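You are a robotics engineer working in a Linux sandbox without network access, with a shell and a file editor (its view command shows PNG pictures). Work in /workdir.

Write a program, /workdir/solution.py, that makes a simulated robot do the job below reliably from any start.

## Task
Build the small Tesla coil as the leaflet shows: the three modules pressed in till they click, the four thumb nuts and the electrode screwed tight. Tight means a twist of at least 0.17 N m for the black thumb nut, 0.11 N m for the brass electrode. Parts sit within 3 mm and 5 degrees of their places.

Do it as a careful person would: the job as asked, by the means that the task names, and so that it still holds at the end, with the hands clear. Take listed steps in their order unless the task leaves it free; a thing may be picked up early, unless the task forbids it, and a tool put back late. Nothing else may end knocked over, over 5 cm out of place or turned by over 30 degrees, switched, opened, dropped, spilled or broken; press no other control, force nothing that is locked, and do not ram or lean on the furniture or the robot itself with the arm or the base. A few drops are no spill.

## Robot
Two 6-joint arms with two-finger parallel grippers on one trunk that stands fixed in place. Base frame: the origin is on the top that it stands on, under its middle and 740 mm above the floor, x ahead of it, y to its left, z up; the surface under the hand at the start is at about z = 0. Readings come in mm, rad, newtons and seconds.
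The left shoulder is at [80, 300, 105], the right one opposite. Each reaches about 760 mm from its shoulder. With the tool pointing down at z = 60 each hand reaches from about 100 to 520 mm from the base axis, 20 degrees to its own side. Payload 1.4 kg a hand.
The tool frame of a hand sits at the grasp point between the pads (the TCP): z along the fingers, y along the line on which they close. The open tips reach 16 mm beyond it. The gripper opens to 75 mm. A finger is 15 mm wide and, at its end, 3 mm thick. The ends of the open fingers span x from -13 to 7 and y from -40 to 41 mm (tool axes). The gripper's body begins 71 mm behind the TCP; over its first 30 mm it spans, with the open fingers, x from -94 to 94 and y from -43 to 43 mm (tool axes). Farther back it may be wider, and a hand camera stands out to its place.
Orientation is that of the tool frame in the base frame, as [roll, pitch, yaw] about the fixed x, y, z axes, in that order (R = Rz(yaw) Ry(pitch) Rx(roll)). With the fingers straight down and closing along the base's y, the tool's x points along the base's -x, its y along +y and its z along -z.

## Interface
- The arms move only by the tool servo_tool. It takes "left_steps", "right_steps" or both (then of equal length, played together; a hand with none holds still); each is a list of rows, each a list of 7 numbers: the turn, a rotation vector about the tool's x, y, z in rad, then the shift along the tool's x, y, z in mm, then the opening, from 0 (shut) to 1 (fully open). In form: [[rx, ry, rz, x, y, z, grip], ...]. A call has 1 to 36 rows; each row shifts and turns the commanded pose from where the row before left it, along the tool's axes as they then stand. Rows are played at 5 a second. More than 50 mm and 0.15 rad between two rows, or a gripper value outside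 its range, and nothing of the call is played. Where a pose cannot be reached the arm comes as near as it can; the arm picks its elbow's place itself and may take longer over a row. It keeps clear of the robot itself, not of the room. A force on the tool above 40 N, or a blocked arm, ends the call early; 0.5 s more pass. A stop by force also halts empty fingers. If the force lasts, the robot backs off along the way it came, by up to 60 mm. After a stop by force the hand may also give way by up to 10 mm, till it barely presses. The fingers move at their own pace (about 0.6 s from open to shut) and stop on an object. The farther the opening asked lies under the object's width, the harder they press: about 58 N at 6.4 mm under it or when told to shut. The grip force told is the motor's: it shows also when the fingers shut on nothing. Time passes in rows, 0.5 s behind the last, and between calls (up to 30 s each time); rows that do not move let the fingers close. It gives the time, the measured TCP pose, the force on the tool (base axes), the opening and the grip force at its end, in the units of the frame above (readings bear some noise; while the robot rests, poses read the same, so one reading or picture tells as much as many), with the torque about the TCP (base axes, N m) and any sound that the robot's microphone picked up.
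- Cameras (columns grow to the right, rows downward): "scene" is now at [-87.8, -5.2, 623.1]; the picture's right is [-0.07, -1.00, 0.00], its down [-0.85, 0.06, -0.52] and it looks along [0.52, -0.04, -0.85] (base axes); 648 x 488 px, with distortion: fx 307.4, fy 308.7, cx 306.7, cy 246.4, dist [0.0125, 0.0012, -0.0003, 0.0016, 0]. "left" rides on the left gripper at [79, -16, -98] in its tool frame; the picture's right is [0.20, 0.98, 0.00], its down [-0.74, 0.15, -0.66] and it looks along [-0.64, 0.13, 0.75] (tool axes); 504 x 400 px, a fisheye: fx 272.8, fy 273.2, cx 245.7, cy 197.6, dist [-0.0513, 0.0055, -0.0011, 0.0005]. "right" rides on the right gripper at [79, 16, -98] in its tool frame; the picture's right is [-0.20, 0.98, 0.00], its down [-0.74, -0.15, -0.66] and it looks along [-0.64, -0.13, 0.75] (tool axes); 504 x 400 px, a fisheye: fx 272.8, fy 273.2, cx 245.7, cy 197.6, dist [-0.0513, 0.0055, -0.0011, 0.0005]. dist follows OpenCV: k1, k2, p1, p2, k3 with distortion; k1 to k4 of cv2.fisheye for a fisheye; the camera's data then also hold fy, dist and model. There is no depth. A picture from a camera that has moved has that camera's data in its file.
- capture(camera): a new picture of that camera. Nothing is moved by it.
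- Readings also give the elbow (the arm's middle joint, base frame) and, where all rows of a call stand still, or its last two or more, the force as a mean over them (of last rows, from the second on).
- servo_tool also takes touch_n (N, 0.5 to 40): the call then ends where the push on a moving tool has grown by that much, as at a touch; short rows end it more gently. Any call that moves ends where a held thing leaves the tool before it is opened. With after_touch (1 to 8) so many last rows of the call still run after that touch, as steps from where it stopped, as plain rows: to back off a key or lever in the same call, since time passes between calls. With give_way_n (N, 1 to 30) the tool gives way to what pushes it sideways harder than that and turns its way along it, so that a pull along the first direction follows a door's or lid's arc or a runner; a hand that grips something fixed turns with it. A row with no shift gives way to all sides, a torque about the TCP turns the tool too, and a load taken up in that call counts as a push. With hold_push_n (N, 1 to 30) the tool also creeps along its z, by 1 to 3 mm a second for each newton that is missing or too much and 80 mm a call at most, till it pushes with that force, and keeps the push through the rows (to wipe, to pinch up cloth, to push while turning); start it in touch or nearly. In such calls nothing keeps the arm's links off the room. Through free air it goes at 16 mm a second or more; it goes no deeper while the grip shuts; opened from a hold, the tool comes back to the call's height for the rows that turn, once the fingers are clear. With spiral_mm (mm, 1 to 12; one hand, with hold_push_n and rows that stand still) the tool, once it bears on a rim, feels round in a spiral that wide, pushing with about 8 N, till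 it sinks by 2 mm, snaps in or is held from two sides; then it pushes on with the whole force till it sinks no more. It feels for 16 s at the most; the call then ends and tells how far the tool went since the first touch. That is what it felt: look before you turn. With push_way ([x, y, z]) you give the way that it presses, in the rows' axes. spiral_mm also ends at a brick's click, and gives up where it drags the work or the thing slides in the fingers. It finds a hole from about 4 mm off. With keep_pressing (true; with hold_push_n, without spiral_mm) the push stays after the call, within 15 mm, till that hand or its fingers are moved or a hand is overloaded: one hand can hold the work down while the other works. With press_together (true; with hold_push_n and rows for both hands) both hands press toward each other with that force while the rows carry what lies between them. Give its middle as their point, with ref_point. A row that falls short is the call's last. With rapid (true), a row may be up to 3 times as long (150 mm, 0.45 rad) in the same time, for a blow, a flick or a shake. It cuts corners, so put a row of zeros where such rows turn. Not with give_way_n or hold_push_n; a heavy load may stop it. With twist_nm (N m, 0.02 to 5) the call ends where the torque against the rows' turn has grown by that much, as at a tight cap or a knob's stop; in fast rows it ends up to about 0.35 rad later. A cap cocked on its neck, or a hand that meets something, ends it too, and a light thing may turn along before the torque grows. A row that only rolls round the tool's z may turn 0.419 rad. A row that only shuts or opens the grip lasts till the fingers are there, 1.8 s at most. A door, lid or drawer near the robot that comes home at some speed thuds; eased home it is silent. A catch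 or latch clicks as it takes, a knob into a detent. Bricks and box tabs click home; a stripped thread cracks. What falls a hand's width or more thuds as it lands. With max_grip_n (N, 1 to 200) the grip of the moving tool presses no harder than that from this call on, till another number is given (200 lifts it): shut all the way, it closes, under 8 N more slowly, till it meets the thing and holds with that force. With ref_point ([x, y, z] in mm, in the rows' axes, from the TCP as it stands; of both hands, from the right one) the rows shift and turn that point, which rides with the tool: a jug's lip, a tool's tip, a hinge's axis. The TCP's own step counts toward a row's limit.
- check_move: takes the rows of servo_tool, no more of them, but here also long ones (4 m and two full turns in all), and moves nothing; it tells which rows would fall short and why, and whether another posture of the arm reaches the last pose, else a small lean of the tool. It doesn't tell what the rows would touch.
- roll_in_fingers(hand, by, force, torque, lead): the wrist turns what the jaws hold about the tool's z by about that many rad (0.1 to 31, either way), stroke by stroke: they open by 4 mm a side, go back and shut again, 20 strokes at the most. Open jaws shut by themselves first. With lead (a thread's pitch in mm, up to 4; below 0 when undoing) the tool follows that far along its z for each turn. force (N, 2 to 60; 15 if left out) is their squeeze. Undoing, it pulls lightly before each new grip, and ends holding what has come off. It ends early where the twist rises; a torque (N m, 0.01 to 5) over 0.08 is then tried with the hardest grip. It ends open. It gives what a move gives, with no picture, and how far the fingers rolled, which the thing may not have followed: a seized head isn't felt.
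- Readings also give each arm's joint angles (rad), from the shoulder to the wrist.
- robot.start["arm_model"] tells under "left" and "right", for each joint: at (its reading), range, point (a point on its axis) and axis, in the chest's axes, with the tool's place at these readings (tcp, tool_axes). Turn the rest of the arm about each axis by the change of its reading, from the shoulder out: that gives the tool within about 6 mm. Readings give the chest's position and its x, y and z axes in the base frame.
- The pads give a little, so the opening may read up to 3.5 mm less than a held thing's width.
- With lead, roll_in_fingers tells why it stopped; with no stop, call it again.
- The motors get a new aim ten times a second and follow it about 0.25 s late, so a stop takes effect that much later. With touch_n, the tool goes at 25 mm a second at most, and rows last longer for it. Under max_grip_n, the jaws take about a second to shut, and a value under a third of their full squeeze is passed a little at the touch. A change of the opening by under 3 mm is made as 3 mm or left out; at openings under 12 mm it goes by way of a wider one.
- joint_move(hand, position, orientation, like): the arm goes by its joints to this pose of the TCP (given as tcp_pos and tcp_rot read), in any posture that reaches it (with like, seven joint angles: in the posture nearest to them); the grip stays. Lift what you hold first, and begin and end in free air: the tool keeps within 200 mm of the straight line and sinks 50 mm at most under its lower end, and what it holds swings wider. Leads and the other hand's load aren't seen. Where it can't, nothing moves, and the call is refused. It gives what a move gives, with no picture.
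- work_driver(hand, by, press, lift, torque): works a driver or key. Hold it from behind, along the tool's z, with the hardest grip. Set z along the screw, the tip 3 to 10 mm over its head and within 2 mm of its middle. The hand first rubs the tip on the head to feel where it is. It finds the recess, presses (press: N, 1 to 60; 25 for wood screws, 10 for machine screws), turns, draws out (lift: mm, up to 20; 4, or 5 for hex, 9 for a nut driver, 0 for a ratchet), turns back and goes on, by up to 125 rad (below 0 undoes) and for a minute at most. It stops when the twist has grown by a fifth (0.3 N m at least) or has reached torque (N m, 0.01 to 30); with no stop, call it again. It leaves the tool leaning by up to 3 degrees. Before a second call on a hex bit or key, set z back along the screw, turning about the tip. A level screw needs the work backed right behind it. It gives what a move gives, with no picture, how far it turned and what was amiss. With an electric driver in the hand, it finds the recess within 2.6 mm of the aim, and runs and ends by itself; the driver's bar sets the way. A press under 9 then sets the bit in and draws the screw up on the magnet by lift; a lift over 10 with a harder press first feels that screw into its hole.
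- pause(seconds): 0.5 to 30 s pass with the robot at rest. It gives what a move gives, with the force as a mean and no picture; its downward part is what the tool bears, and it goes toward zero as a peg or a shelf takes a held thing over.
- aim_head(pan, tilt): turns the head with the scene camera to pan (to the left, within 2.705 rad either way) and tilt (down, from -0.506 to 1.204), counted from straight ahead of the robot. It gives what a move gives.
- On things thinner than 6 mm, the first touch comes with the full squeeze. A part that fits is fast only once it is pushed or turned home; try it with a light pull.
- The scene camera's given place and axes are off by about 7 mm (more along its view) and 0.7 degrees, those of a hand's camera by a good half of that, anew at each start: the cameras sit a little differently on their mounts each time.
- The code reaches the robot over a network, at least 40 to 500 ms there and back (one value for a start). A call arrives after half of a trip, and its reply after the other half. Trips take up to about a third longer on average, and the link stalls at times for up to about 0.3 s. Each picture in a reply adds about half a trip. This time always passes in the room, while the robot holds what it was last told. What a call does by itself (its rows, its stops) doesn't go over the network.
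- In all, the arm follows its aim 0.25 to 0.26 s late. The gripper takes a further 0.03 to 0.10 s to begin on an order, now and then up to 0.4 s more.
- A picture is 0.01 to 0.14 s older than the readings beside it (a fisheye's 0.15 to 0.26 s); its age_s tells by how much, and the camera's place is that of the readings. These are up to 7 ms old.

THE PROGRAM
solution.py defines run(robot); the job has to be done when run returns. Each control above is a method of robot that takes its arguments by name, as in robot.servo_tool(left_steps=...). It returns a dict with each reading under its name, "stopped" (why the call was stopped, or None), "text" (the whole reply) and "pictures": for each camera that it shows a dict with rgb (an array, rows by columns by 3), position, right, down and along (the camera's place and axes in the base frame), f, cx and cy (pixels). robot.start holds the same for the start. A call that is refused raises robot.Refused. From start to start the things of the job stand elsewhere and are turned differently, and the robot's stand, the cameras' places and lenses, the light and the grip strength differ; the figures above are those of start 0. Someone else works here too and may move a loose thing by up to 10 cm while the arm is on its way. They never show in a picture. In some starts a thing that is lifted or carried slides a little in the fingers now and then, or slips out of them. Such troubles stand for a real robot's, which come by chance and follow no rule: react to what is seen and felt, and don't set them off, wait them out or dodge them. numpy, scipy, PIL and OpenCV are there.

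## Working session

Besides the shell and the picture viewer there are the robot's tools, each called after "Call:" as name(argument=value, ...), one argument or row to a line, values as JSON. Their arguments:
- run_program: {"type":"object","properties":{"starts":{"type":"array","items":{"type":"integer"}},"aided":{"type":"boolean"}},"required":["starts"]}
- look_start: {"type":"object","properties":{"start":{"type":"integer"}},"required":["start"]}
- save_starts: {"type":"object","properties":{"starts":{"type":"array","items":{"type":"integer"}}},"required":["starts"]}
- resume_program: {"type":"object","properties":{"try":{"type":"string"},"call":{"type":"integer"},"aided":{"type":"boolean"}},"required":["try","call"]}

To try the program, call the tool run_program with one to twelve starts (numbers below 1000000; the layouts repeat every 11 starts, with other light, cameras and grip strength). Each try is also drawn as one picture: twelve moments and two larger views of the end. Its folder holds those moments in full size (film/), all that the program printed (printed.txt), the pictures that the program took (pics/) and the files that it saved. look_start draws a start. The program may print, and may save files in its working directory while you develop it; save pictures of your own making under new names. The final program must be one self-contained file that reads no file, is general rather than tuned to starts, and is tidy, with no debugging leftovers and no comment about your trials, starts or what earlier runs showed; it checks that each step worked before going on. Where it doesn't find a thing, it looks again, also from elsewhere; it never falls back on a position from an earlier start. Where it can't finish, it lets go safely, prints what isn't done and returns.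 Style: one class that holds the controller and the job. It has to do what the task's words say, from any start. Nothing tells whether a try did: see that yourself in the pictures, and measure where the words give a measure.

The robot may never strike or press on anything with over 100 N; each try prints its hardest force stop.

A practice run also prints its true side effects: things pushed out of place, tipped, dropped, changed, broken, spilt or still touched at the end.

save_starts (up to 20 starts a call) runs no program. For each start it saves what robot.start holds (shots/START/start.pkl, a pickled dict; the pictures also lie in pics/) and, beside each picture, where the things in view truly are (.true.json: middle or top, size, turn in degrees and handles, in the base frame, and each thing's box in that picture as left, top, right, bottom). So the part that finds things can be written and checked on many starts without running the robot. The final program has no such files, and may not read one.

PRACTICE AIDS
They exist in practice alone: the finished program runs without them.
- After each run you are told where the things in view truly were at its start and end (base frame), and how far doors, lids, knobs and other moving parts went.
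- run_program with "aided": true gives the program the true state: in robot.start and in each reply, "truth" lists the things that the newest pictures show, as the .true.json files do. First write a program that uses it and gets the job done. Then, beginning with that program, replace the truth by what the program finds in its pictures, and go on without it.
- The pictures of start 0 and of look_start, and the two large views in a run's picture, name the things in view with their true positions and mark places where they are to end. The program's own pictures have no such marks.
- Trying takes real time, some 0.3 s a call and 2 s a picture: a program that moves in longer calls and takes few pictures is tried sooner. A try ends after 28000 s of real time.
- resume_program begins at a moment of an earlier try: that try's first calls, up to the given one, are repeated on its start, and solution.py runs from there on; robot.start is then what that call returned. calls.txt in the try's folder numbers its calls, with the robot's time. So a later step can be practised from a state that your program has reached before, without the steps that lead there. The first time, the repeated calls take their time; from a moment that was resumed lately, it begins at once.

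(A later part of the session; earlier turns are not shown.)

```bash
cd /workdir; ls; wc -l dev/src/*.py; cat solution.py; cat dev/ed.py; cat dev/build.py
```

```text
dev
pics
runs
shots
solution.py
start0
v
   575 dev/src/a_vis.py
   294 dev/src/b_parts.py
   340 dev/src/c_filter.py
   147 dev/src/d_motion.py
   404 dev/src/e_job.py
   182 dev/src/f_screw.py
  1942 total
import sys; sys.path.insert(0,'/workdir/dev')
from dropper import *
def run(robot):
    k=start_number();b=Dropper(Spy(robot));b.robot.__dict__.update(calls=800,minutes=58)
    early=([0,1,2,3,5,6,7],range(8,17));late=([8,9,12,13,14,15,16],[0,1,2,10,11])
    b.setup(*{13:early,19:early,15:late,18:late}[k],k)
    b.go()
def sub(path,old,new):
    s=open(path).read(); assert s.count(old)==1,(path,old[:60],s.count(old)); open(path,'w').write(s.replace(old,new))
def between(path,a,b,new):
    s=open(path).read(); i=s.index(a); j=s.index(b,i) if b else len(s); open(path,'w').write(s[:i]+new+s[j:])
A,B,C,D,E,F=[f'/workdir/dev/src/{n}.py' for n in 'a_vis b_parts c_filter d_motion e_job f_screw'.split()]
import glob
open('/workdir/dev/coil.py','w').write(''.join(open(f).read() for f in sorted(glob.glob('/workdir/dev/src/*.py'))))
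```

```bash
cd /workdir; cat dev/src/a_vis.py dev/src/b_parts.py
```

```text
"""Builds the small Tesla coil of the leaflet with two soft arms.

Every thing is a model of blocks and tubes whose edges are fitted to the pictures. One Kalman filter holds the
poses of the things, of the cameras and the errors of the arms' readings. Lengths are in mm, angles in rad.
"""
from collections import namedtuple
from contextlib import suppress
from functools import cache, lru_cache
from itertools import groupby, product
from types import SimpleNamespace

import cv2
import numpy as np
from scipy.sparse.csgraph import dijkstra
from scipy.spatial.transform import Rotation

# ---------------------------------------------------------------- frames


def frame(position=(0, 0, 0), turn=(0, 0, 0)):
    """A 4 x 4 pose from a position and a rotation vector."""
    pose = np.eye(4)
    pose[:3, :3] = cv2.Rodrigues(np.array(turn, float))[0]
    pose[:3, 3] = position
    return pose


def flat(x, y, z=0.0, yaw=0.0):
    return frame((x, y, z), (0, 0, yaw))


def inverse(pose):
    out = np.eye(4)
    out[:3, :3] = pose[:3, :3].T
    out[:3, 3] = -out[:3, :3] @ pose[:3, 3]
    return out


def carry(pose, points):
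    return np.asarray(points, float) @ pose[:3, :3].T + pose[:3, 3]


def carry_many(poses, points):
    return points @ np.swapaxes(poses[..., :3, :3], -1, -2) + poses[..., None, :3, 3]


def turn_of(pose):
    return Rotation.from_matrix(pose[:3, :3]).as_rotvec()


def yaw_of(pose):
    return np.arctan2(pose[1, 0] - pose[0, 1], pose[0, 0] + pose[1, 1])


def nudge(pose, step, about=None):
    """The pose shifted by step[:3] and turned by step[3:] about a point (its origin), in outer axes."""
    about = pose[:3, 3] if about is None else about
    return frame(about + step[:3], step[3:]) @ frame(-about) @ pose


def gap(pose, origin):
    """The step by which nudge takes origin to pose."""
    return np.r_[pose[:3, 3] - origin[:3, 3], turn_of(pose @ inverse(origin))]


def span(step):
    """The size of a step, with a turn counted by how far it moves a point 150 mm away."""
    return np.linalg.norm(step * (1, 1, 1, 150, 150, 150))


def raised(pose, height):
    return flat(0, 0, height) @ pose


def thinned(legs):
    """The poses of some legs of a way in one list, without those that lie close to the last."""
    poses = []
    for leg in legs:
        for pose in leg[:-1]:
            if not poses or span(gap(pose, poses[-1]) * (1, 1, 1, 2, 2, 2)) > 20:
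                poses.append(pose)
        poses.append(leg[-1])
    return poses


def cross_matrix(v):
    return np.array([(0, -v[2], v[1]), (v[2], 0, -v[0]), (-v[1], v[0], 0)])


def wrap(angle):
    return (angle + np.pi) % (2 * np.pi) - np.pi


def unit(vectors):
    return vectors / (np.linalg.norm(vectors, axis=-1, keepdims=True) + 1e-12)


# ---------------------------------------------------------------- solids

# A solid's colour may be a pair: that of its other faces and that of those which look up, as with shiny metal.
Block = namedtuple("Block", "corners colour")
Tube = namedtuple("Tube", "x y z0 z1 radius bore colour")
Ring = namedtuple("Ring", Tube._fields)  # the torus that fills such a tube
BLOCK_FACES = np.array([(0, 3, 2, 1), (4, 5, 6, 7), (0, 1, 5, 4), (1, 2, 6, 5), (2, 3, 7, 6), (3, 0, 4, 7)])
BLOCK_EDGES = np.array([(k + s, (k + 1) % 4 + s) for s in (0, 4) for k in range(4)] + [(k, k + 4) for k in range(4)])
TABLE, WALL = np.array((100.0, 132.0, 113.0)), np.array((225.0, 222.0, 220.0))
WORK_AREA = np.array([(-40, -700), (680, 700)])
UNSEEN = (np.nan,) * 3  # the colour of a solid that hides things but gives no edges


def wedge(z0, low, z1, high, colour):
    """A block between two level rectangles, each (x0, x1, y0, y1)."""
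    corners = [(r[i], r[j], z) for z, r in ((z0, low), (z1, high)) for i, j in ((0, 2), (1, 2), (1, 3), (0, 3))]
    return Block(np.array(corners, float), colour)


def box(x, y, z0, z1, length, width, colour):
    rect = (x - length / 2, x + length / 2, y - width / 2, y + width / 2)
    return wedge(z0, rect, z1, rect, colour)


def placed(solid, pose):
    """A solid of an upright body, in the frame in which that body has this pose."""
    if isinstance(solid, Block):
        return solid._replace(corners=carry(pose, solid.corners))
    x, y, z = carry(pose, (solid.x, solid.y, 0))
    return solid._replace(x=x, y=y, z0=solid.z0 + z, z1=solid.z1 + z)


def shape(*solids, pitch=0.0):
    """Packs blocks and tubes for ray casting; pitch is that of a pattern which repeats along x."""
    blocks = [s for s in solids if isinstance(s, Block)]
    tubes, rings = ([s for s in solids if isinstance(s, sort)] for sort in (Tube, Ring))
    corners = np.array([b.corners for b in blocks]).reshape(-1, 8, 3)
    quads = corners[:, BLOCK_FACES]
    normals = unit(np.cross(quads[:, :, 2] - quads[:, :, 0], quads[:, :, 3] - quads[:, :, 1]))
    sizes = np.array([t[:6] for t in tubes + rings], float).reshape(-1, 6)
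    ends = [corners.reshape(-1, 3)] + [[(x - r, y - r, z0), (x + r, y + r, z1)] for x, y, z0, z1, r, _ in sizes]
    low, high = np.vstack(ends).min(0), np.vstack(ends).max(0)
    return SimpleNamespace(corners=corners, normals=normals, offsets=(normals * quads.mean(2)).sum(-1), rounds=sizes,
                           tubes=sizes[:len(tubes)], rings=sizes[len(tubes):],
                           colours=np.array([np.broadcast_to(s.colour, (2, 3)) for s in blocks + tubes + rings], float),
                           low=low, high=high, middle=(low + high) / 2, reach=np.linalg.norm(high - low) / 2 + 1,
                           cloud=None, pitch=pitch, solids=solids)


def distance_to(body, points):
    """About how far points in the body's frame lie outside it (below 0: inside)."""
    parts = []
    if len(body.corners):
        parts.append((points @ body.normals.reshape(-1, 3).T - body.offsets.ravel()).reshape(len(points), -1, 6).max(2))
    if len(body.rounds):
        x, y, z0, z1, radius, bore = body.rounds.T
        out = np.hypot(points[:, :1] - x, points[:, 1:2] - y)
        height = np.maximum(z0 - points[:, 2:], points[:, 2:] - z1)
        parts.append(np.maximum(np.maximum(out - radius, np.where(bore > 0, bore - out, -np.inf)), height))
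    return np.hstack(parts).min(1)


def distance_between(first, first_pose, second, second_pose, enough=30.0):
    """About how far apart two bodies are; anything over enough is told as enough."""
    least = enough
    relative = inverse(first_pose) @ second_pose
    if np.linalg.norm(carry(relative, second.middle) - first.middle) > first.reach + second.reach + enough:
        return least
    for solid, other, pose in ((first, second, relative), (second, first, inverse(relative))):
        if other.cloud is None:
            other.cloud = outline(other, np.array((500.0, 0, 0)), max(3.0, other.reach / 16))[0]
        points = carry(pose, other.cloud)
        points = points[((points > solid.low - least) & (points < solid.high + least)).all(1)]
        if len(points):
            least = min(least, distance_to(solid, points).min())
    return least


def cast_shape(body, eye, rays):
    """For rays from the eye (in the body's frame): distance to the body, the solid that is met and its normal."""
    count = np.arange(len(rays))
    distances, normals = [], []
    if len(body.corners):
        slope = np.einsum("nk,bfk->nbf", rays, body.normals) + 1e-12
        times = (body.offsets - body.normals @ eye) / slope
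        entries = np.where(slope < 0, times, -np.inf)
        entry, leave = entries.max(2), np.where(slope > 0, times, np.inf).min(2)
        distances.append(np.where((entry < leave) & (entry > 0), entry, np.inf))
        normals.append(body.normals[np.arange(len(body.corners)), entries.argmax(2)])
    if len(body.tubes):
        x, y, z0, z1, radius, bore = body.tubes.T
        ex, ey = eye[0] - x, eye[1] - y
        dx, dy, dz = rays[:, :1], rays[:, 1:2], rays[:, 2:] + 1e-12
        level = dx * dx + dy * dy + 1e-12
        nearest = -(ex * dx + ey * dy) / level
        miss = ex * ex + ey * ey - nearest * nearest * level
        outer = np.sqrt(np.maximum(radius * radius - miss, 0) / level)
        inner = np.sqrt(np.maximum(bore * bore - miss, 0) / level)
        cap_in = np.minimum((z0 - eye[2]) / dz, (z1 - eye[2]) / dz)
        cap_out = np.maximum((z0 - eye[2]) / dz, (z1 - eye[2]) / dz)
        entry, leave = np.maximum(nearest - outer, cap_in), np.minimum(nearest + outer, cap_out)
        in_bore = np.abs(entry - nearest) < inner
        entry = np.where(in_bore, nearest + inner, entry)
        distances.append(np.where((entry < leave) & (entry > 0), entry, np.inf))
        on_cap = entry == cap_in
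        wall = unit(np.stack([ex + entry * dx, ey + entry * dy, 0 * entry], -1)) * np.where(in_bore, -1, 1)[..., None]
        normals.append(np.where(on_cap[..., None], -np.sign(dz)[..., None] * np.array((0, 0, 1)), wall))
    for x, y, z0, z1, radius, bore in body.rings:
        start = eye - (x, y, (z0 + z1) / 2)
        far = np.full((len(rays), 1), max(np.linalg.norm(start) - radius, 0))
        for _ in range(30):
            points = start + far * rays
            out = points - (radius + bore) / 2 * unit(points * (1, 1, 0))
            left = np.linalg.norm(out, axis=1, keepdims=True) - (z1 - z0) / 2 + 0.1
            far = np.minimum(far + left, 1e4)
        distances.append(np.where(left < 0.05, far, np.inf))
        normals.append(unit(out)[:, None])
    distances, normals = np.hstack(distances), np.hstack(normals)
    first = distances.argmin(1)
    return distances[count, first], first, normals[count, first]


def cast(scene, eye, rays):
    """Distance, shaded colour and owner (-1: none) of what the rays meet in a list of (shape, pose)."""
    distance, owner = np.full(len(rays), np.inf), np.full(len(rays), -1)
    ground = eye[:2] + rays[:, :2] * eye[2] / np.maximum(-rays[:, 2:], 1e-3)
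    colour = np.where(((ground > WORK_AREA[0] - 60) & (ground < WORK_AREA[1] + 60)).all(1, keepdims=True), TABLE, WALL)
    for index, (body, pose) in enumerate(scene):
        toward = carry(pose, body.middle) - eye
        near = np.flatnonzero(toward @ toward - np.maximum(rays @ toward, 0) ** 2 < body.reach ** 2)
        if len(near):
            far, solid, normal = cast_shape(body, carry(inverse(pose), eye), rays[near] @ pose[:3, :3])
            hit = far < distance[near]
            upward = np.maximum(normal[hit] @ pose[2, :3], 0)
            distance[near[hit]], owner[near[hit]] = far[hit], index
            colour[near[hit]] = body.colours[solid[hit], 1 * (upward > 0.6)] * (0.6 + 0.4 * upward[:, None])
    return distance, colour, owner


def outline(body, eye, spacing):
    """Points and tangents along a body's edges and silhouettes, in its own frame."""
    points, tangents = [], []
    lines = [pair for corners in body.corners for pair in corners[BLOCK_EDGES]]
    for x, y, z0, z1, radius, bore in body.tubes:
        for r in (radius, bore):
            angle = np.linspace(0, 2 * np.pi, int(6.28 * r / spacing) + 8, endpoint=False)
            for z in (z0, z1) if r else ():
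                points.append(np.c_[x + r * np.cos(angle), y + r * np.sin(angle), z + 0 * angle])
                tangents.append(np.c_[-np.sin(angle), np.cos(angle), 0 * angle])
        away = np.hypot(eye[0] - x, eye[1] - y)
        for side in (-1, 1) if away > radius else ():
            angle = np.arctan2(eye[1] - y, eye[0] - x) + side * np.arccos(radius / away)
            lines.append(np.array([(x + radius * np.cos(angle), y + radius * np.sin(angle), z) for z in (z0, z1)]))
    for (x, y, z0, z1, radius, bore), side in product(body.rings, (-1, 1)):
        angle = np.linspace(0, 2 * np.pi, int(6.28 * radius / spacing), endpoint=False)
        outward, thick = np.c_[np.cos(angle), np.sin(angle), 0 * angle], (z1 - z0) / 2
        core = (x, y, z0 + thick) + (radius - thick) * outward
        out, up = ((eye - core) * outward).sum(1), eye[2] - core[:, 2]
        graze = (np.arctan2(up, out) + side * np.arccos(thick / np.maximum(np.hypot(out, up), thick)))[:, None]
        points.append(core + thick * (np.cos(graze) * outward + np.sin(graze) * (0, 0, 1)))
        tangents.append(unit(np.gradient(points[-1], axis=0)))
    for start, end in lines:
        count = int(np.linalg.norm(end - start) / spacing - 0.13)
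        if count:
            points.append(start + (end - start) * ((np.arange(count) + 1) / (count + 1))[:, None])
            tangents.append(np.tile(unit(end - start), (count, 1)))
    return np.vstack(points), np.vstack(tangents)


# ---------------------------------------------------------------- pictures


Shot = namedtuple("Shot", "view camera scene clutter")  # a picture, the camera's pose, what is known in it and what is not


def make_view(picture):
    """A picture with its lens and told pose; the colours are balanced on the table's green."""
    rgb = picture["rgb"].astype(np.float32)
    red, green, blue = cv2.split(cv2.blur(rgb, (5, 5)))
    table = (green > 1.2 * red) & (green > 1.08 * blue) & (green > 45)
    if table.sum() > 3000:
        rgb *= np.clip(TABLE / np.median(rgb[table], axis=0), 0.6, 2.4).astype(np.float32)
    pose = np.eye(4)
    pose[:3, :3] = Rotation.from_matrix(np.array([picture[k] for k in ("right", "down", "along")]).T).as_matrix()
    pose[:3, 3] = picture["position"]
    hues = np.dstack([tint(rgb), 1 - greenness(rgb)]).astype(np.float32)
    return SimpleNamespace(rgb=rgb, hues=hues, pose=pose, focal=np.array([picture["f"], picture["fy"]]), slopes={},
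                           centre=np.array([picture["cx"], picture["cy"]]), dist=np.array(picture["dist"]),
                           fisheye=picture["model"] == "fisheye")


def project(view, points):
    """Pixels of points given in the camera's frame."""
    x, y, z = np.moveaxis(points, -1, 0)
    k = view.dist
    if view.fisheye:
        radius = np.hypot(x, y) + 1e-12
        angle = np.minimum(np.arctan2(radius, z), 1.5)
        a = angle * angle
        scale = angle * (1 + a * (k[0] + a * (k[1] + a * (k[2] + a * k[3])))) / radius
        u, v = x * scale, y * scale
    else:
        x, y = x / np.maximum(z, 1), y / np.maximum(z, 1)
        a = x * x + y * y
        scale = 1 + a * (k[0] + a * (k[1] + a * k[4]))
        u = x * scale + 2 * k[2] * x * y + k[3] * (a + 2 * x * x)
        v = y * scale + k[2] * (a + 2 * y * y) + 2 * k[3] * x * y
    return np.stack([u, v], -1) * view.focal + view.centre


def sight_lines(view, pixels):
    """Unit rays through pixels, in the camera's frame."""
    plain = (np.array(pixels, float).reshape(-1, 1, 2) - view.centre) / view.focal
    undistort = cv2.fisheye.undistortPoints if view.fisheye else cv2.undistortPoints
    plain = undistort(plain, np.eye(3), view.dist).reshape(-1, 2)
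    return unit(np.c_[plain, np.ones(len(plain))])


def in_picture(view, pixels, margin=3):
    height, width = view.rgb.shape[:2]
    inside = ((pixels >= margin) & (pixels < (width - 1 - margin, height - 1 - margin))).all(-1)
    if view.fisheye:
        inside &= np.linalg.norm((pixels - view.centre) / view.focal, axis=-1) < 0.97
< truncated lines 321-611 >
... body = shape(*solids, pitch=pitch)
    return SimpleNamespace(body=body, colour=colour, radius=radius, height=height, turn=turn, widths=widths,
                           tips=band[0], top=band[1], rise=body.high[2] - band[0] + HOVER, count=count)


KINDS = {
    "base": kind([box(0, 0, 4, PLATE_TOP, 180, 150, SLATE), box(0, 0, 13, 17.2, 124, 104, (35, 35, 35)),
                  box(0, -64, 13, 14.2, 56.6, 13.6, YELLOW), *socket("bridge", 52, 36, GREY),
                  *socket("tank", 46, 28, YELLOW), *socket("driver", 36, 26, BLUE),
                  *[rod(62, ROD_TOP, 2.9, STEEL, *at) for at in RODS],
                  *[rod(PLATE_TOP, 62, 2.9, (105, 130, 140), *at) for at in RODS]], SLATE, 100, 14, 2 * np.pi),
    "deck": kind([box(0, 0, 0, 5.2, 180, 150, BROWN), *[spot(5.2, 3.4, (35, 28, 22), *at) for at in RODS],
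                  rod(5, 11, 22.5, WHITE), rod(11, 31, 15.7, WHITE)], BROWN, 90, 5, np.pi, (31.4, 31.4), (13.5, 31)),
    "rack": kind([box(0, 0, 0, 10, 44, 200, WOOD), *[rod(10, 22, 2.6, WOOD, *at) for at in PEGS]], WOOD, 60, 10, np.pi),
    "toroid": kind([Ring(0, 0, 0, 28, 52, 24, CHROME), rod(13, 15, 24.5, CHROME), spot(15, 3.2, (10, 10, 10))],
                   (190, 190, 188), 50, 20, 0, (28, 28), (5, 15)),
    "secondary": kind([rod(0, 8.5, 18.7, WHITE), rod(8.5, 108.8, 18.7, COPPER), rod(108.8, 120.2, 18.7, WHITE),
                       rod(120.2, 144.3, 2.7, STEEL)], (170, 85, 30), 25, 60, 0, (37.5, 37.5), (78, 112)),
    "primary": kind([Tube(0, 0, 0, 34, 25.2, 22.9, WHITE), Tube(0, 0, 7, 27.6, 28.2, 25.2, RED)],
                    (150, 30, 30), 28, 17, 0, (56.5, 56.5), (11, 27.6)),
    "tank": kind([box(0, 0, 4, 34, 40, 22, YELLOW)], (190, 160, 25), 20, 22, np.pi, (40, 22), (17, 34)),
    "driver": kind([box(0, 0, 4, 26, 30, 20, BLUE)], (25, 70, 170), 16, 17, np.pi, (30, 20), (14, 26)),
    "bridge": kind([box(0, 0, 4, 14, 46, 30, ((22, 22, 22), (70, 70, 72))), box(0, 0, 14, 16, 46.8, 30, (MIRROR, CHROME)),
                    box(0, 0, 16, 33.9, 45.9, 29.8, ((50, 66, 56), (60, 60, 62))),
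                    *[box(5.65 * k, 0, 16, 34, 1.6, 30, (MIRROR, CHROME)) for k in range(-4, 5)]],
                   (110, 112, 115), 22, 26, np.pi, (46, 30), (17, 34), pitch=5.65),
    "insulator": kind([rod(0, 48, 9, WHITE), *[spot(z, 3.2, (50, 48, 45)) for z in (0.05, 48)]],
                      (190, 190, 185), 11, 30, 0, (18, 18), (28, 48), 4),
    "electrode": kind([rod(0, 23.6, 8.8, BRASS), rod(23.6, 38, 1.9, (220, 165, 45)), rod(38, 42.5, 4, (220, 165, 45))],
                      (115, 90, 22), 11, 17, 0, (18, 18), (11, 23.6)),
    "collar": kind([rod(0, 12, 11, BRASS), spot(12, 3.7, (30, 25, 10))], (140, 108, 28), 11, 9, 0, (22, 22), (1.5, 12)),
    "nut": kind([rod(0, 3.7, 8.3, (58, 58, 60)), rod(3.7, 13.1, 12, (58, 58, 60)), spot(13.1, 2.9, (8, 8, 8))],
                (40, 40, 42), 13, 9, 0, (24.4, 24.4), (3.5, 13.2), 4),
    "leaflet": kind([wedge(0, (-210, 210, -96, 96), 265, (-210, 210, -1, 1), (330, 328, 315))], (205, 203, 195), 130, 130, np.pi),
}
PINS = {"driver": (5, 24, 14), "tank": (6, 34, 16), "bridge": (7, 40, 24)}  # pins in a row, its length, the gap between rows
BEARERS = ("base", "deck", "rack")
REVERSIBLE = ("insulator", "primary", "collar")
# The ways in which things come to lie when they fall, in quarter turns about x and y.
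TOPPLES = {**dict.fromkeys(SOCKETS, ((1, 0), (0, 1), (2, 0))), "nut": ((0, 1), (2, 0)),
           **dict.fromkeys((*REVERSIBLE, "secondary", "electrode"), ((0, 1),))}
NAMES = ["leaflet"] + [name if spec.count == 1 else f"{name} {k + 1}"
                       for name, spec in KINDS.items() if name != "leaflet" for k in range(spec.count)]


def kind_of(name):
    return name.split()[0]


@cache
def rests(kind_name):
    """The poses in which a kind of thing can rest on a level top with its middle over the origin, upright first."""
    body = KINDS[kind_name].body
    turns = [frame(turn=np.pi / 2 * np.r_[quarters, 0]) for quarters in TOPPLES.get(kind_name, ())]
    return [np.eye(4)] + [raised(turn, abs(turn[2, :3]) @ (body.high - body.middle)) @ frame(-body.middle) for turn in turns]


def headings(kind_name, rest, stride):
    """The turns about the vertical, a stride apart, in which a thing that rests so looks different."""
    return np.arange(0, 6.28 if abs(rest[2, 2]) < 0.5 else KINDS[kind_name].turn or stride, stride)


def upright(pose):
    return pose[2, 2] > 0.85


def flipped(name, pose):
    return pose @ frame((0, 0, KINDS[kind_of(name)].body.high[2]), (np.pi, 0, 0))


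def alike(name, pose):
    """The poses in which a thing looks as it does in this one; a round one that lies has its y axis level in them."""
    turn = KINDS[kind_of(name)].turn
    if turn or abs(pose[2, 2]) > 0.85:
        return [pose @ flat(0, 0, 0, spin) for spin in np.arange(0, 6.28, turn or np.pi / 12)]
    ends = [pose, flipped(name, pose)] if kind_of(name) in REVERSIBLE else [pose]
    return [end @ flat(0, 0, 0, np.arctan2(end[2, 1], end[2, 0]) + spin) for end in ends for spin in (0, np.pi)]


def spun_like(name, pose, model):
    """Of all poses in which a thing looks as it does in this one, that nearest to the model."""
    if kind_of(name) in REVERSIBLE and pose[:3, 2] @ model[:3, 2] < 0:
        pose = flipped(name, pose)
    turn, spin = KINDS[kind_of(name)].turn, yaw_of(inverse(pose) @ model)
    return pose @ flat(0, 0, 0, turn * round(spin / turn) if turn else spin)


def levelled(name, pose, model):
    """A thing's pose, brought to the height and the tilt of a model."""
    model = spun_like(name, model, pose)
    return nudge(model, gap(pose, model) * (1, 1, 0, 0, 0, 1))


# A seat: where a kind of thing goes on its parent; how far over it the foot meets the parent; how far over it the
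# thing rests before it is screwed down, and the twist to which that is done.
Seat = namedtuple("Seat", "kind parent local entry thread twist step", defaults=(0.0, 0.0, None))
SEATS = [seat._replace(step=step) for step, seat in enumerate([
    *[Seat(name, "base", flat(*at, 17.6), 10) for name, at in SOCKETS.items()],
    *[Seat("insulator", "base", flat(*at, PLATE_TOP), ROD_TOP - PLATE_TOP) for at in RODS],
    Seat("deck", "base", flat(0, 0, 62), ROD_TOP - 62),
    *[Seat("nut", "base", flat(*at, 67), ROD_TOP - 67, 6, 0.34) for at in RODS],
    Seat("primary", "deck", flat(0, 0, 5.2), 25.8),
    Seat("secondary", "deck", flat(0, 0, 11), 20),
    Seat("collar", "secondary", flat(0, 0, 120.5), 24),
    Seat("toroid", "secondary", flat(0, 0, 119.5), 12),
    Seat("electrode", "secondary", flat(0, 0, 134.5), 10, 4, 0.22),
])]
STORE = [Seat("insulator", "rack", flat(*peg, 10), 12) for peg in PEGS]

# ---------------------------------------------------------------- the robot

HANDS = ("left", "right")
DOWN = frame(turn=(0, np.pi, 0))
FULL_OPENING, FINGER_LENGTH = 75.0, 17.5


@lru_cache(200)
def fingers(opening):
    """The two fingers in the tool's frame, with the gripper's body behind them."""
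    solids = [wedge(-101, (-94, 12, -80, 80), -62, (-70, 8, -80, 80), UNSEEN)]
    for side in (-1, 1):
        tip, knuckle, middle, root = [
            (x0, 5.5, *sorted((side * (opening / 2 + inner), side * (opening / 2 + outer))))
            for x0, inner, outer in ((-6.1, 0, 3.26), (-22.9, 0.36, 4.66), (-54.5, 2.6, 18.8), (-70, 4, 30))]
        solids += [wedge(-2.8, knuckle, 16, tip, BLACK), wedge(-38, middle, -2.8, knuckle, BLACK),
                   wedge(-62, root, -38, middle, UNSEEN)]
    return shape(*solids)


def wrist_and_camera(side):
    """What else a hand can bump with, in the tool's frame."""
    return shape(rod(-200, -100, 38, UNSEEN, -44), box(85, -17 * side, -125, -86, 40, 36, UNSEEN),
                 box(30, -12 * side, -135, -105, 80, 26, UNSEEN))


def tool_turn(yaw, lean):
    """Fingers down and closing along y, then leant toward x, then turned about the vertical."""
    return flat(0, 0, 0, yaw) @ frame(turn=(0, -lean, 0)) @ DOWN


def read_arm(model, chest):
    """Link lengths and joint ranges of an arm, for the angles of arm_angles."""
    joints = [0, 1, 3, 4, 5, 6]
    points, axes = np.array(model["point"])[joints] + chest, np.array(model["axis"])[joints]
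    tool = np.eye(4)
    tool[:3, :3], tool[:3, 3] = np.array(model["tool_axes"]).T, np.array(model["tcp"]) + chest
    wrist = points[5] + axes[5] * (axes[5] @ (points[4] - points[5]))
    arm = SimpleNamespace(foot=np.r_[points[0, :2], points[1, 2]], offset=np.hypot(*(points[1] - points[0])[:2]),
                          upper=np.linalg.norm(points[2] - points[1]), fore=np.linalg.norm(points[3] - points[2]),
                          drop=np.linalg.norm(wrist - points[3]), wrist=carry(inverse(tool), wrist))
    angles = arm_angles(arm, tool)
    signs = np.sign([axis @ link[:3, k] for axis, link, k in zip(axes, arm_links(arm, angles), JOINT_AXES)])
    ends = (np.array(model["range"])[joints] - np.array(model["at"])[joints, None]) * signs[:, None] + angles[:, None]
    arm.low, arm.high = ends.min(1), ends.max(1)
    return arm


JOINT_AXES = (2, 1, 1, 1, 0, 2)


def arm_links(arm, angles):
    """The frames at the six joints and the tool's frame; at zero angles the arm points straight up."""
    shifts = (arm.foot, (arm.offset, 0, 0), (0, 0, arm.upper), (0, 0, arm.fore), (0, 0, arm.drop), (0, 0, 0))
    links = [np.eye(4)]
    for shift, axis, angle in zip(shifts, JOINT_AXES, angles):
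        links.append(links[-1] @ frame(shift, np.eye(3)[axis] * angle))
    return links[1:] + [links[-1] @ frame(-arm.wrist)]


def arm_angles(arm, tool):
    """The joint angles (elbow up) that give a tool pose; the elbow's is 0 where the arm is too short."""
    wrist = carry(tool, arm.wrist) - arm.foot
    swing = np.arctan2(wrist[1], wrist[0])
    turned = flat(0, 0, 0, -swing)[:3, :3] @ tool[:3, :3]
    pitch = np.arctan2(turned[0, 2], turned[2, 2]) % (2 * np.pi)
    tilt, roll = -np.arcsin(np.clip(turned[1, 2], -1, 1)), np.arctan2(turned[1, 0], turned[1, 1])
    out, up = np.hypot(*wrist[:2]) - arm.offset - arm.drop * np.sin(pitch), wrist[2] - arm.drop * np.cos(pitch)
    elbow = np.arccos(np.clip((out * out + up * up - arm.upper ** 2 - arm.fore ** 2) / (2 * arm.upper * arm.fore), -1, 1))
    shoulder = np.arctan2(out, up) - np.arctan2(arm.fore * np.sin(elbow), arm.upper + arm.fore * np.cos(elbow))
    return np.array([swing, shoulder, elbow, pitch - shoulder - elbow, tilt, roll])


def joint_room(arm, angles):
    """How far the nearest joint is from its end, or the elbow from being stretched."""
    return min((angles - arm.low).min(), (arm.high - angles).min(), (angles[2] - 0.3) / 2)


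def detours(arm, start, end):
    """Postures by which an arm may go round things between two others: higher, leant outward or drawn back."""
    random = np.random.default_rng(0)
    for share in (0, 0.25, 0.5, 0.75, 1):
        tool = arm_links(arm, start + share * (end - start))[-1]
        across = np.cross(unit((tool[:3, 3] - arm.foot) * (1, 1, 0)), (0, 0, 1))
        for k in range(50 if 0 < share < 1 else 80):
            rise = 260 * random.uniform(0.2, 1) ** 2
            shift = np.r_[random.normal(size=2) * rise * random.uniform(0, 0.5), rise]
            shift = shift if k % 5 else shift / 3 - rise * tool[:3, 2]
            via = arm_angles(arm, nudge(tool, np.r_[shift, across * random.uniform(0, 0.1 + rise / 220)]))
            if joint_room(arm, via) > 0.04:
                yield via


MAST = shape(rod(0, 47, 46, UNSEEN), box(0, 0, 47, 65, 68, 70, UNSEEN), rod(65, 100, 31, UNSEEN),
             wedge(100, (-34, 26, -26, 26), 420, (-140, -92, -22, 22), UNSEEN))
COLUMN = shape(rod(0, 90, 40, UNSEEN), rod(90, 160, 50, UNSEEN), box(0, 0, 0, 6, 76, 204, UNSEEN))
UPPER_ARM = shape(rod(-25, 300, 40, UNSEEN))
FOREARM = shape(box(-20, 0, -35, 270, 100, 76, UNSEEN))
WRIST = shape(box(-10, 0, -40, 110, 130, 84, UNSEEN))
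TABLE_TOP = shape(box(300, 0, -60, 0, 1400, 2000, UNSEEN))
JOINT_LEVERS = np.array((350, 350, 350, 220, 180, 100))
RESTS = [(280, 300, 420, 0, 1.35), (230, 160, 420, -0.7, 1.35), (250, 345, 420, 0.2, 1.35)]  # x, y, z, yaw, lean
OUTLOOKS = [(-0.9, 0), (0, 0), (0.9, 0), (-1.3, -1.2), (0.3, -1.4), (-0.3, 1.4), (1.2, 1.2)]  # an arm's swing and its hand's roll


# A grip: the tool's pose in the thing's frame, the width gripped, the opening with which to come, and a cost.
Grip = namedtuple("Grip", "tool width opening cost")


def ring_grips():
    """Grips across the toroid's tube, tilted so that the outer finger gets under it and the inner clears the plate."""
    for side, tilt, lean in product((-1, 1), np.radians((20, 26)), np.radians((-10, 0, 10, 20, 30))):
        turn = frame(turn=(side * tilt, 0, 0)) @ tool_turn(0, lean)
        overlap = min((14 * abs(turn[2, 1]) - 6 * abs(turn[2, 0]) - 1.2) / -turn[2, 2], 4)
        yield Grip(flat(0, -38 * side, 14) @ turn @ flat(0, 0, overlap - FINGER_LENGTH), 28, 41, 4 / overlap + abs(lean))


@cache
def grips(kind_name):
    """The ways to hold a kind of thing."""
    if kind_name == "toroid":
        return list(ring_grips())
    spec, found = KINDS[kind_name], []
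    yaws = np.arange(0, np.pi, np.pi / (6 if kind_name == "deck" else 2)) if spec.turn else [0.0]
    for yaw, lean in product(yaws, np.radians((-24, -12, 0, 10, 20, 30, 40))):
        height = spec.tips + FINGER_LENGTH * np.cos(lean) + 6 * abs(np.sin(lean))
        touch = (16 + np.clip((height - spec.top) / np.cos(lean), -16, 12)) / 2  # the middle of the pads' touch, along z
        width = spec.widths[int(abs(np.cos(yaw)) > 0.7)]
        found.append(Grip(flat(0, 0, height, yaw) @ flat(-touch * np.sin(lean), 0) @ tool_turn(0, lean), width,
                          min(width + 22, FULL_OPENING), 2 * abs(lean) + 0.3 * (width > min(spec.widths))))
    return found


@cache
def slanting_grips(kind_name):
    """Grips from all sides for a toppled thing, with the fingertips past its middle and short of what it lies on."""
    spec, found = KINDS[kind_name], []
    low, high = spec.body.low, spec.body.high
    ways = [(np.eye(4), spec.widths[1], 0), (frame(turn=(np.pi / 2, 0, 0)), high[2] - low[2] / 2, 2)]
    ways += [(flat(0, 0, 0, np.pi / 2), spec.widths[0], 0)] * bool(spec.turn)
    for (way, width, cost), quarter, lean in product(ways, range(4), (0, 18, 36, 45, 54, 72)):
        turn = way @ tool_turn(0, np.radians(90 * quarter + lean))
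        wide, along = turn[:3, 0], turn[:3, 2]
        height = high[2] if cost else low[2] + spec.top - np.clip(1.5 * along[2], -1, 1) * (spec.tips - low[2])
        middle = np.array((0, 0, height / 2))
        room = np.where(along > 0, high - middle, middle - low * (1, 1, 0)) - 6 * np.abs(wide) - 3
        depth = min(12, *(room / np.maximum(np.abs(along), 1e-9))[np.abs(along) > 0.5])
        if width < 60 and depth > 1:
            found.append(Grip(frame(middle) @ turn @ flat(0, 0, depth - FINGER_LENGTH), width, min(width + 22, FULL_OPENING), cost))
    return found
```

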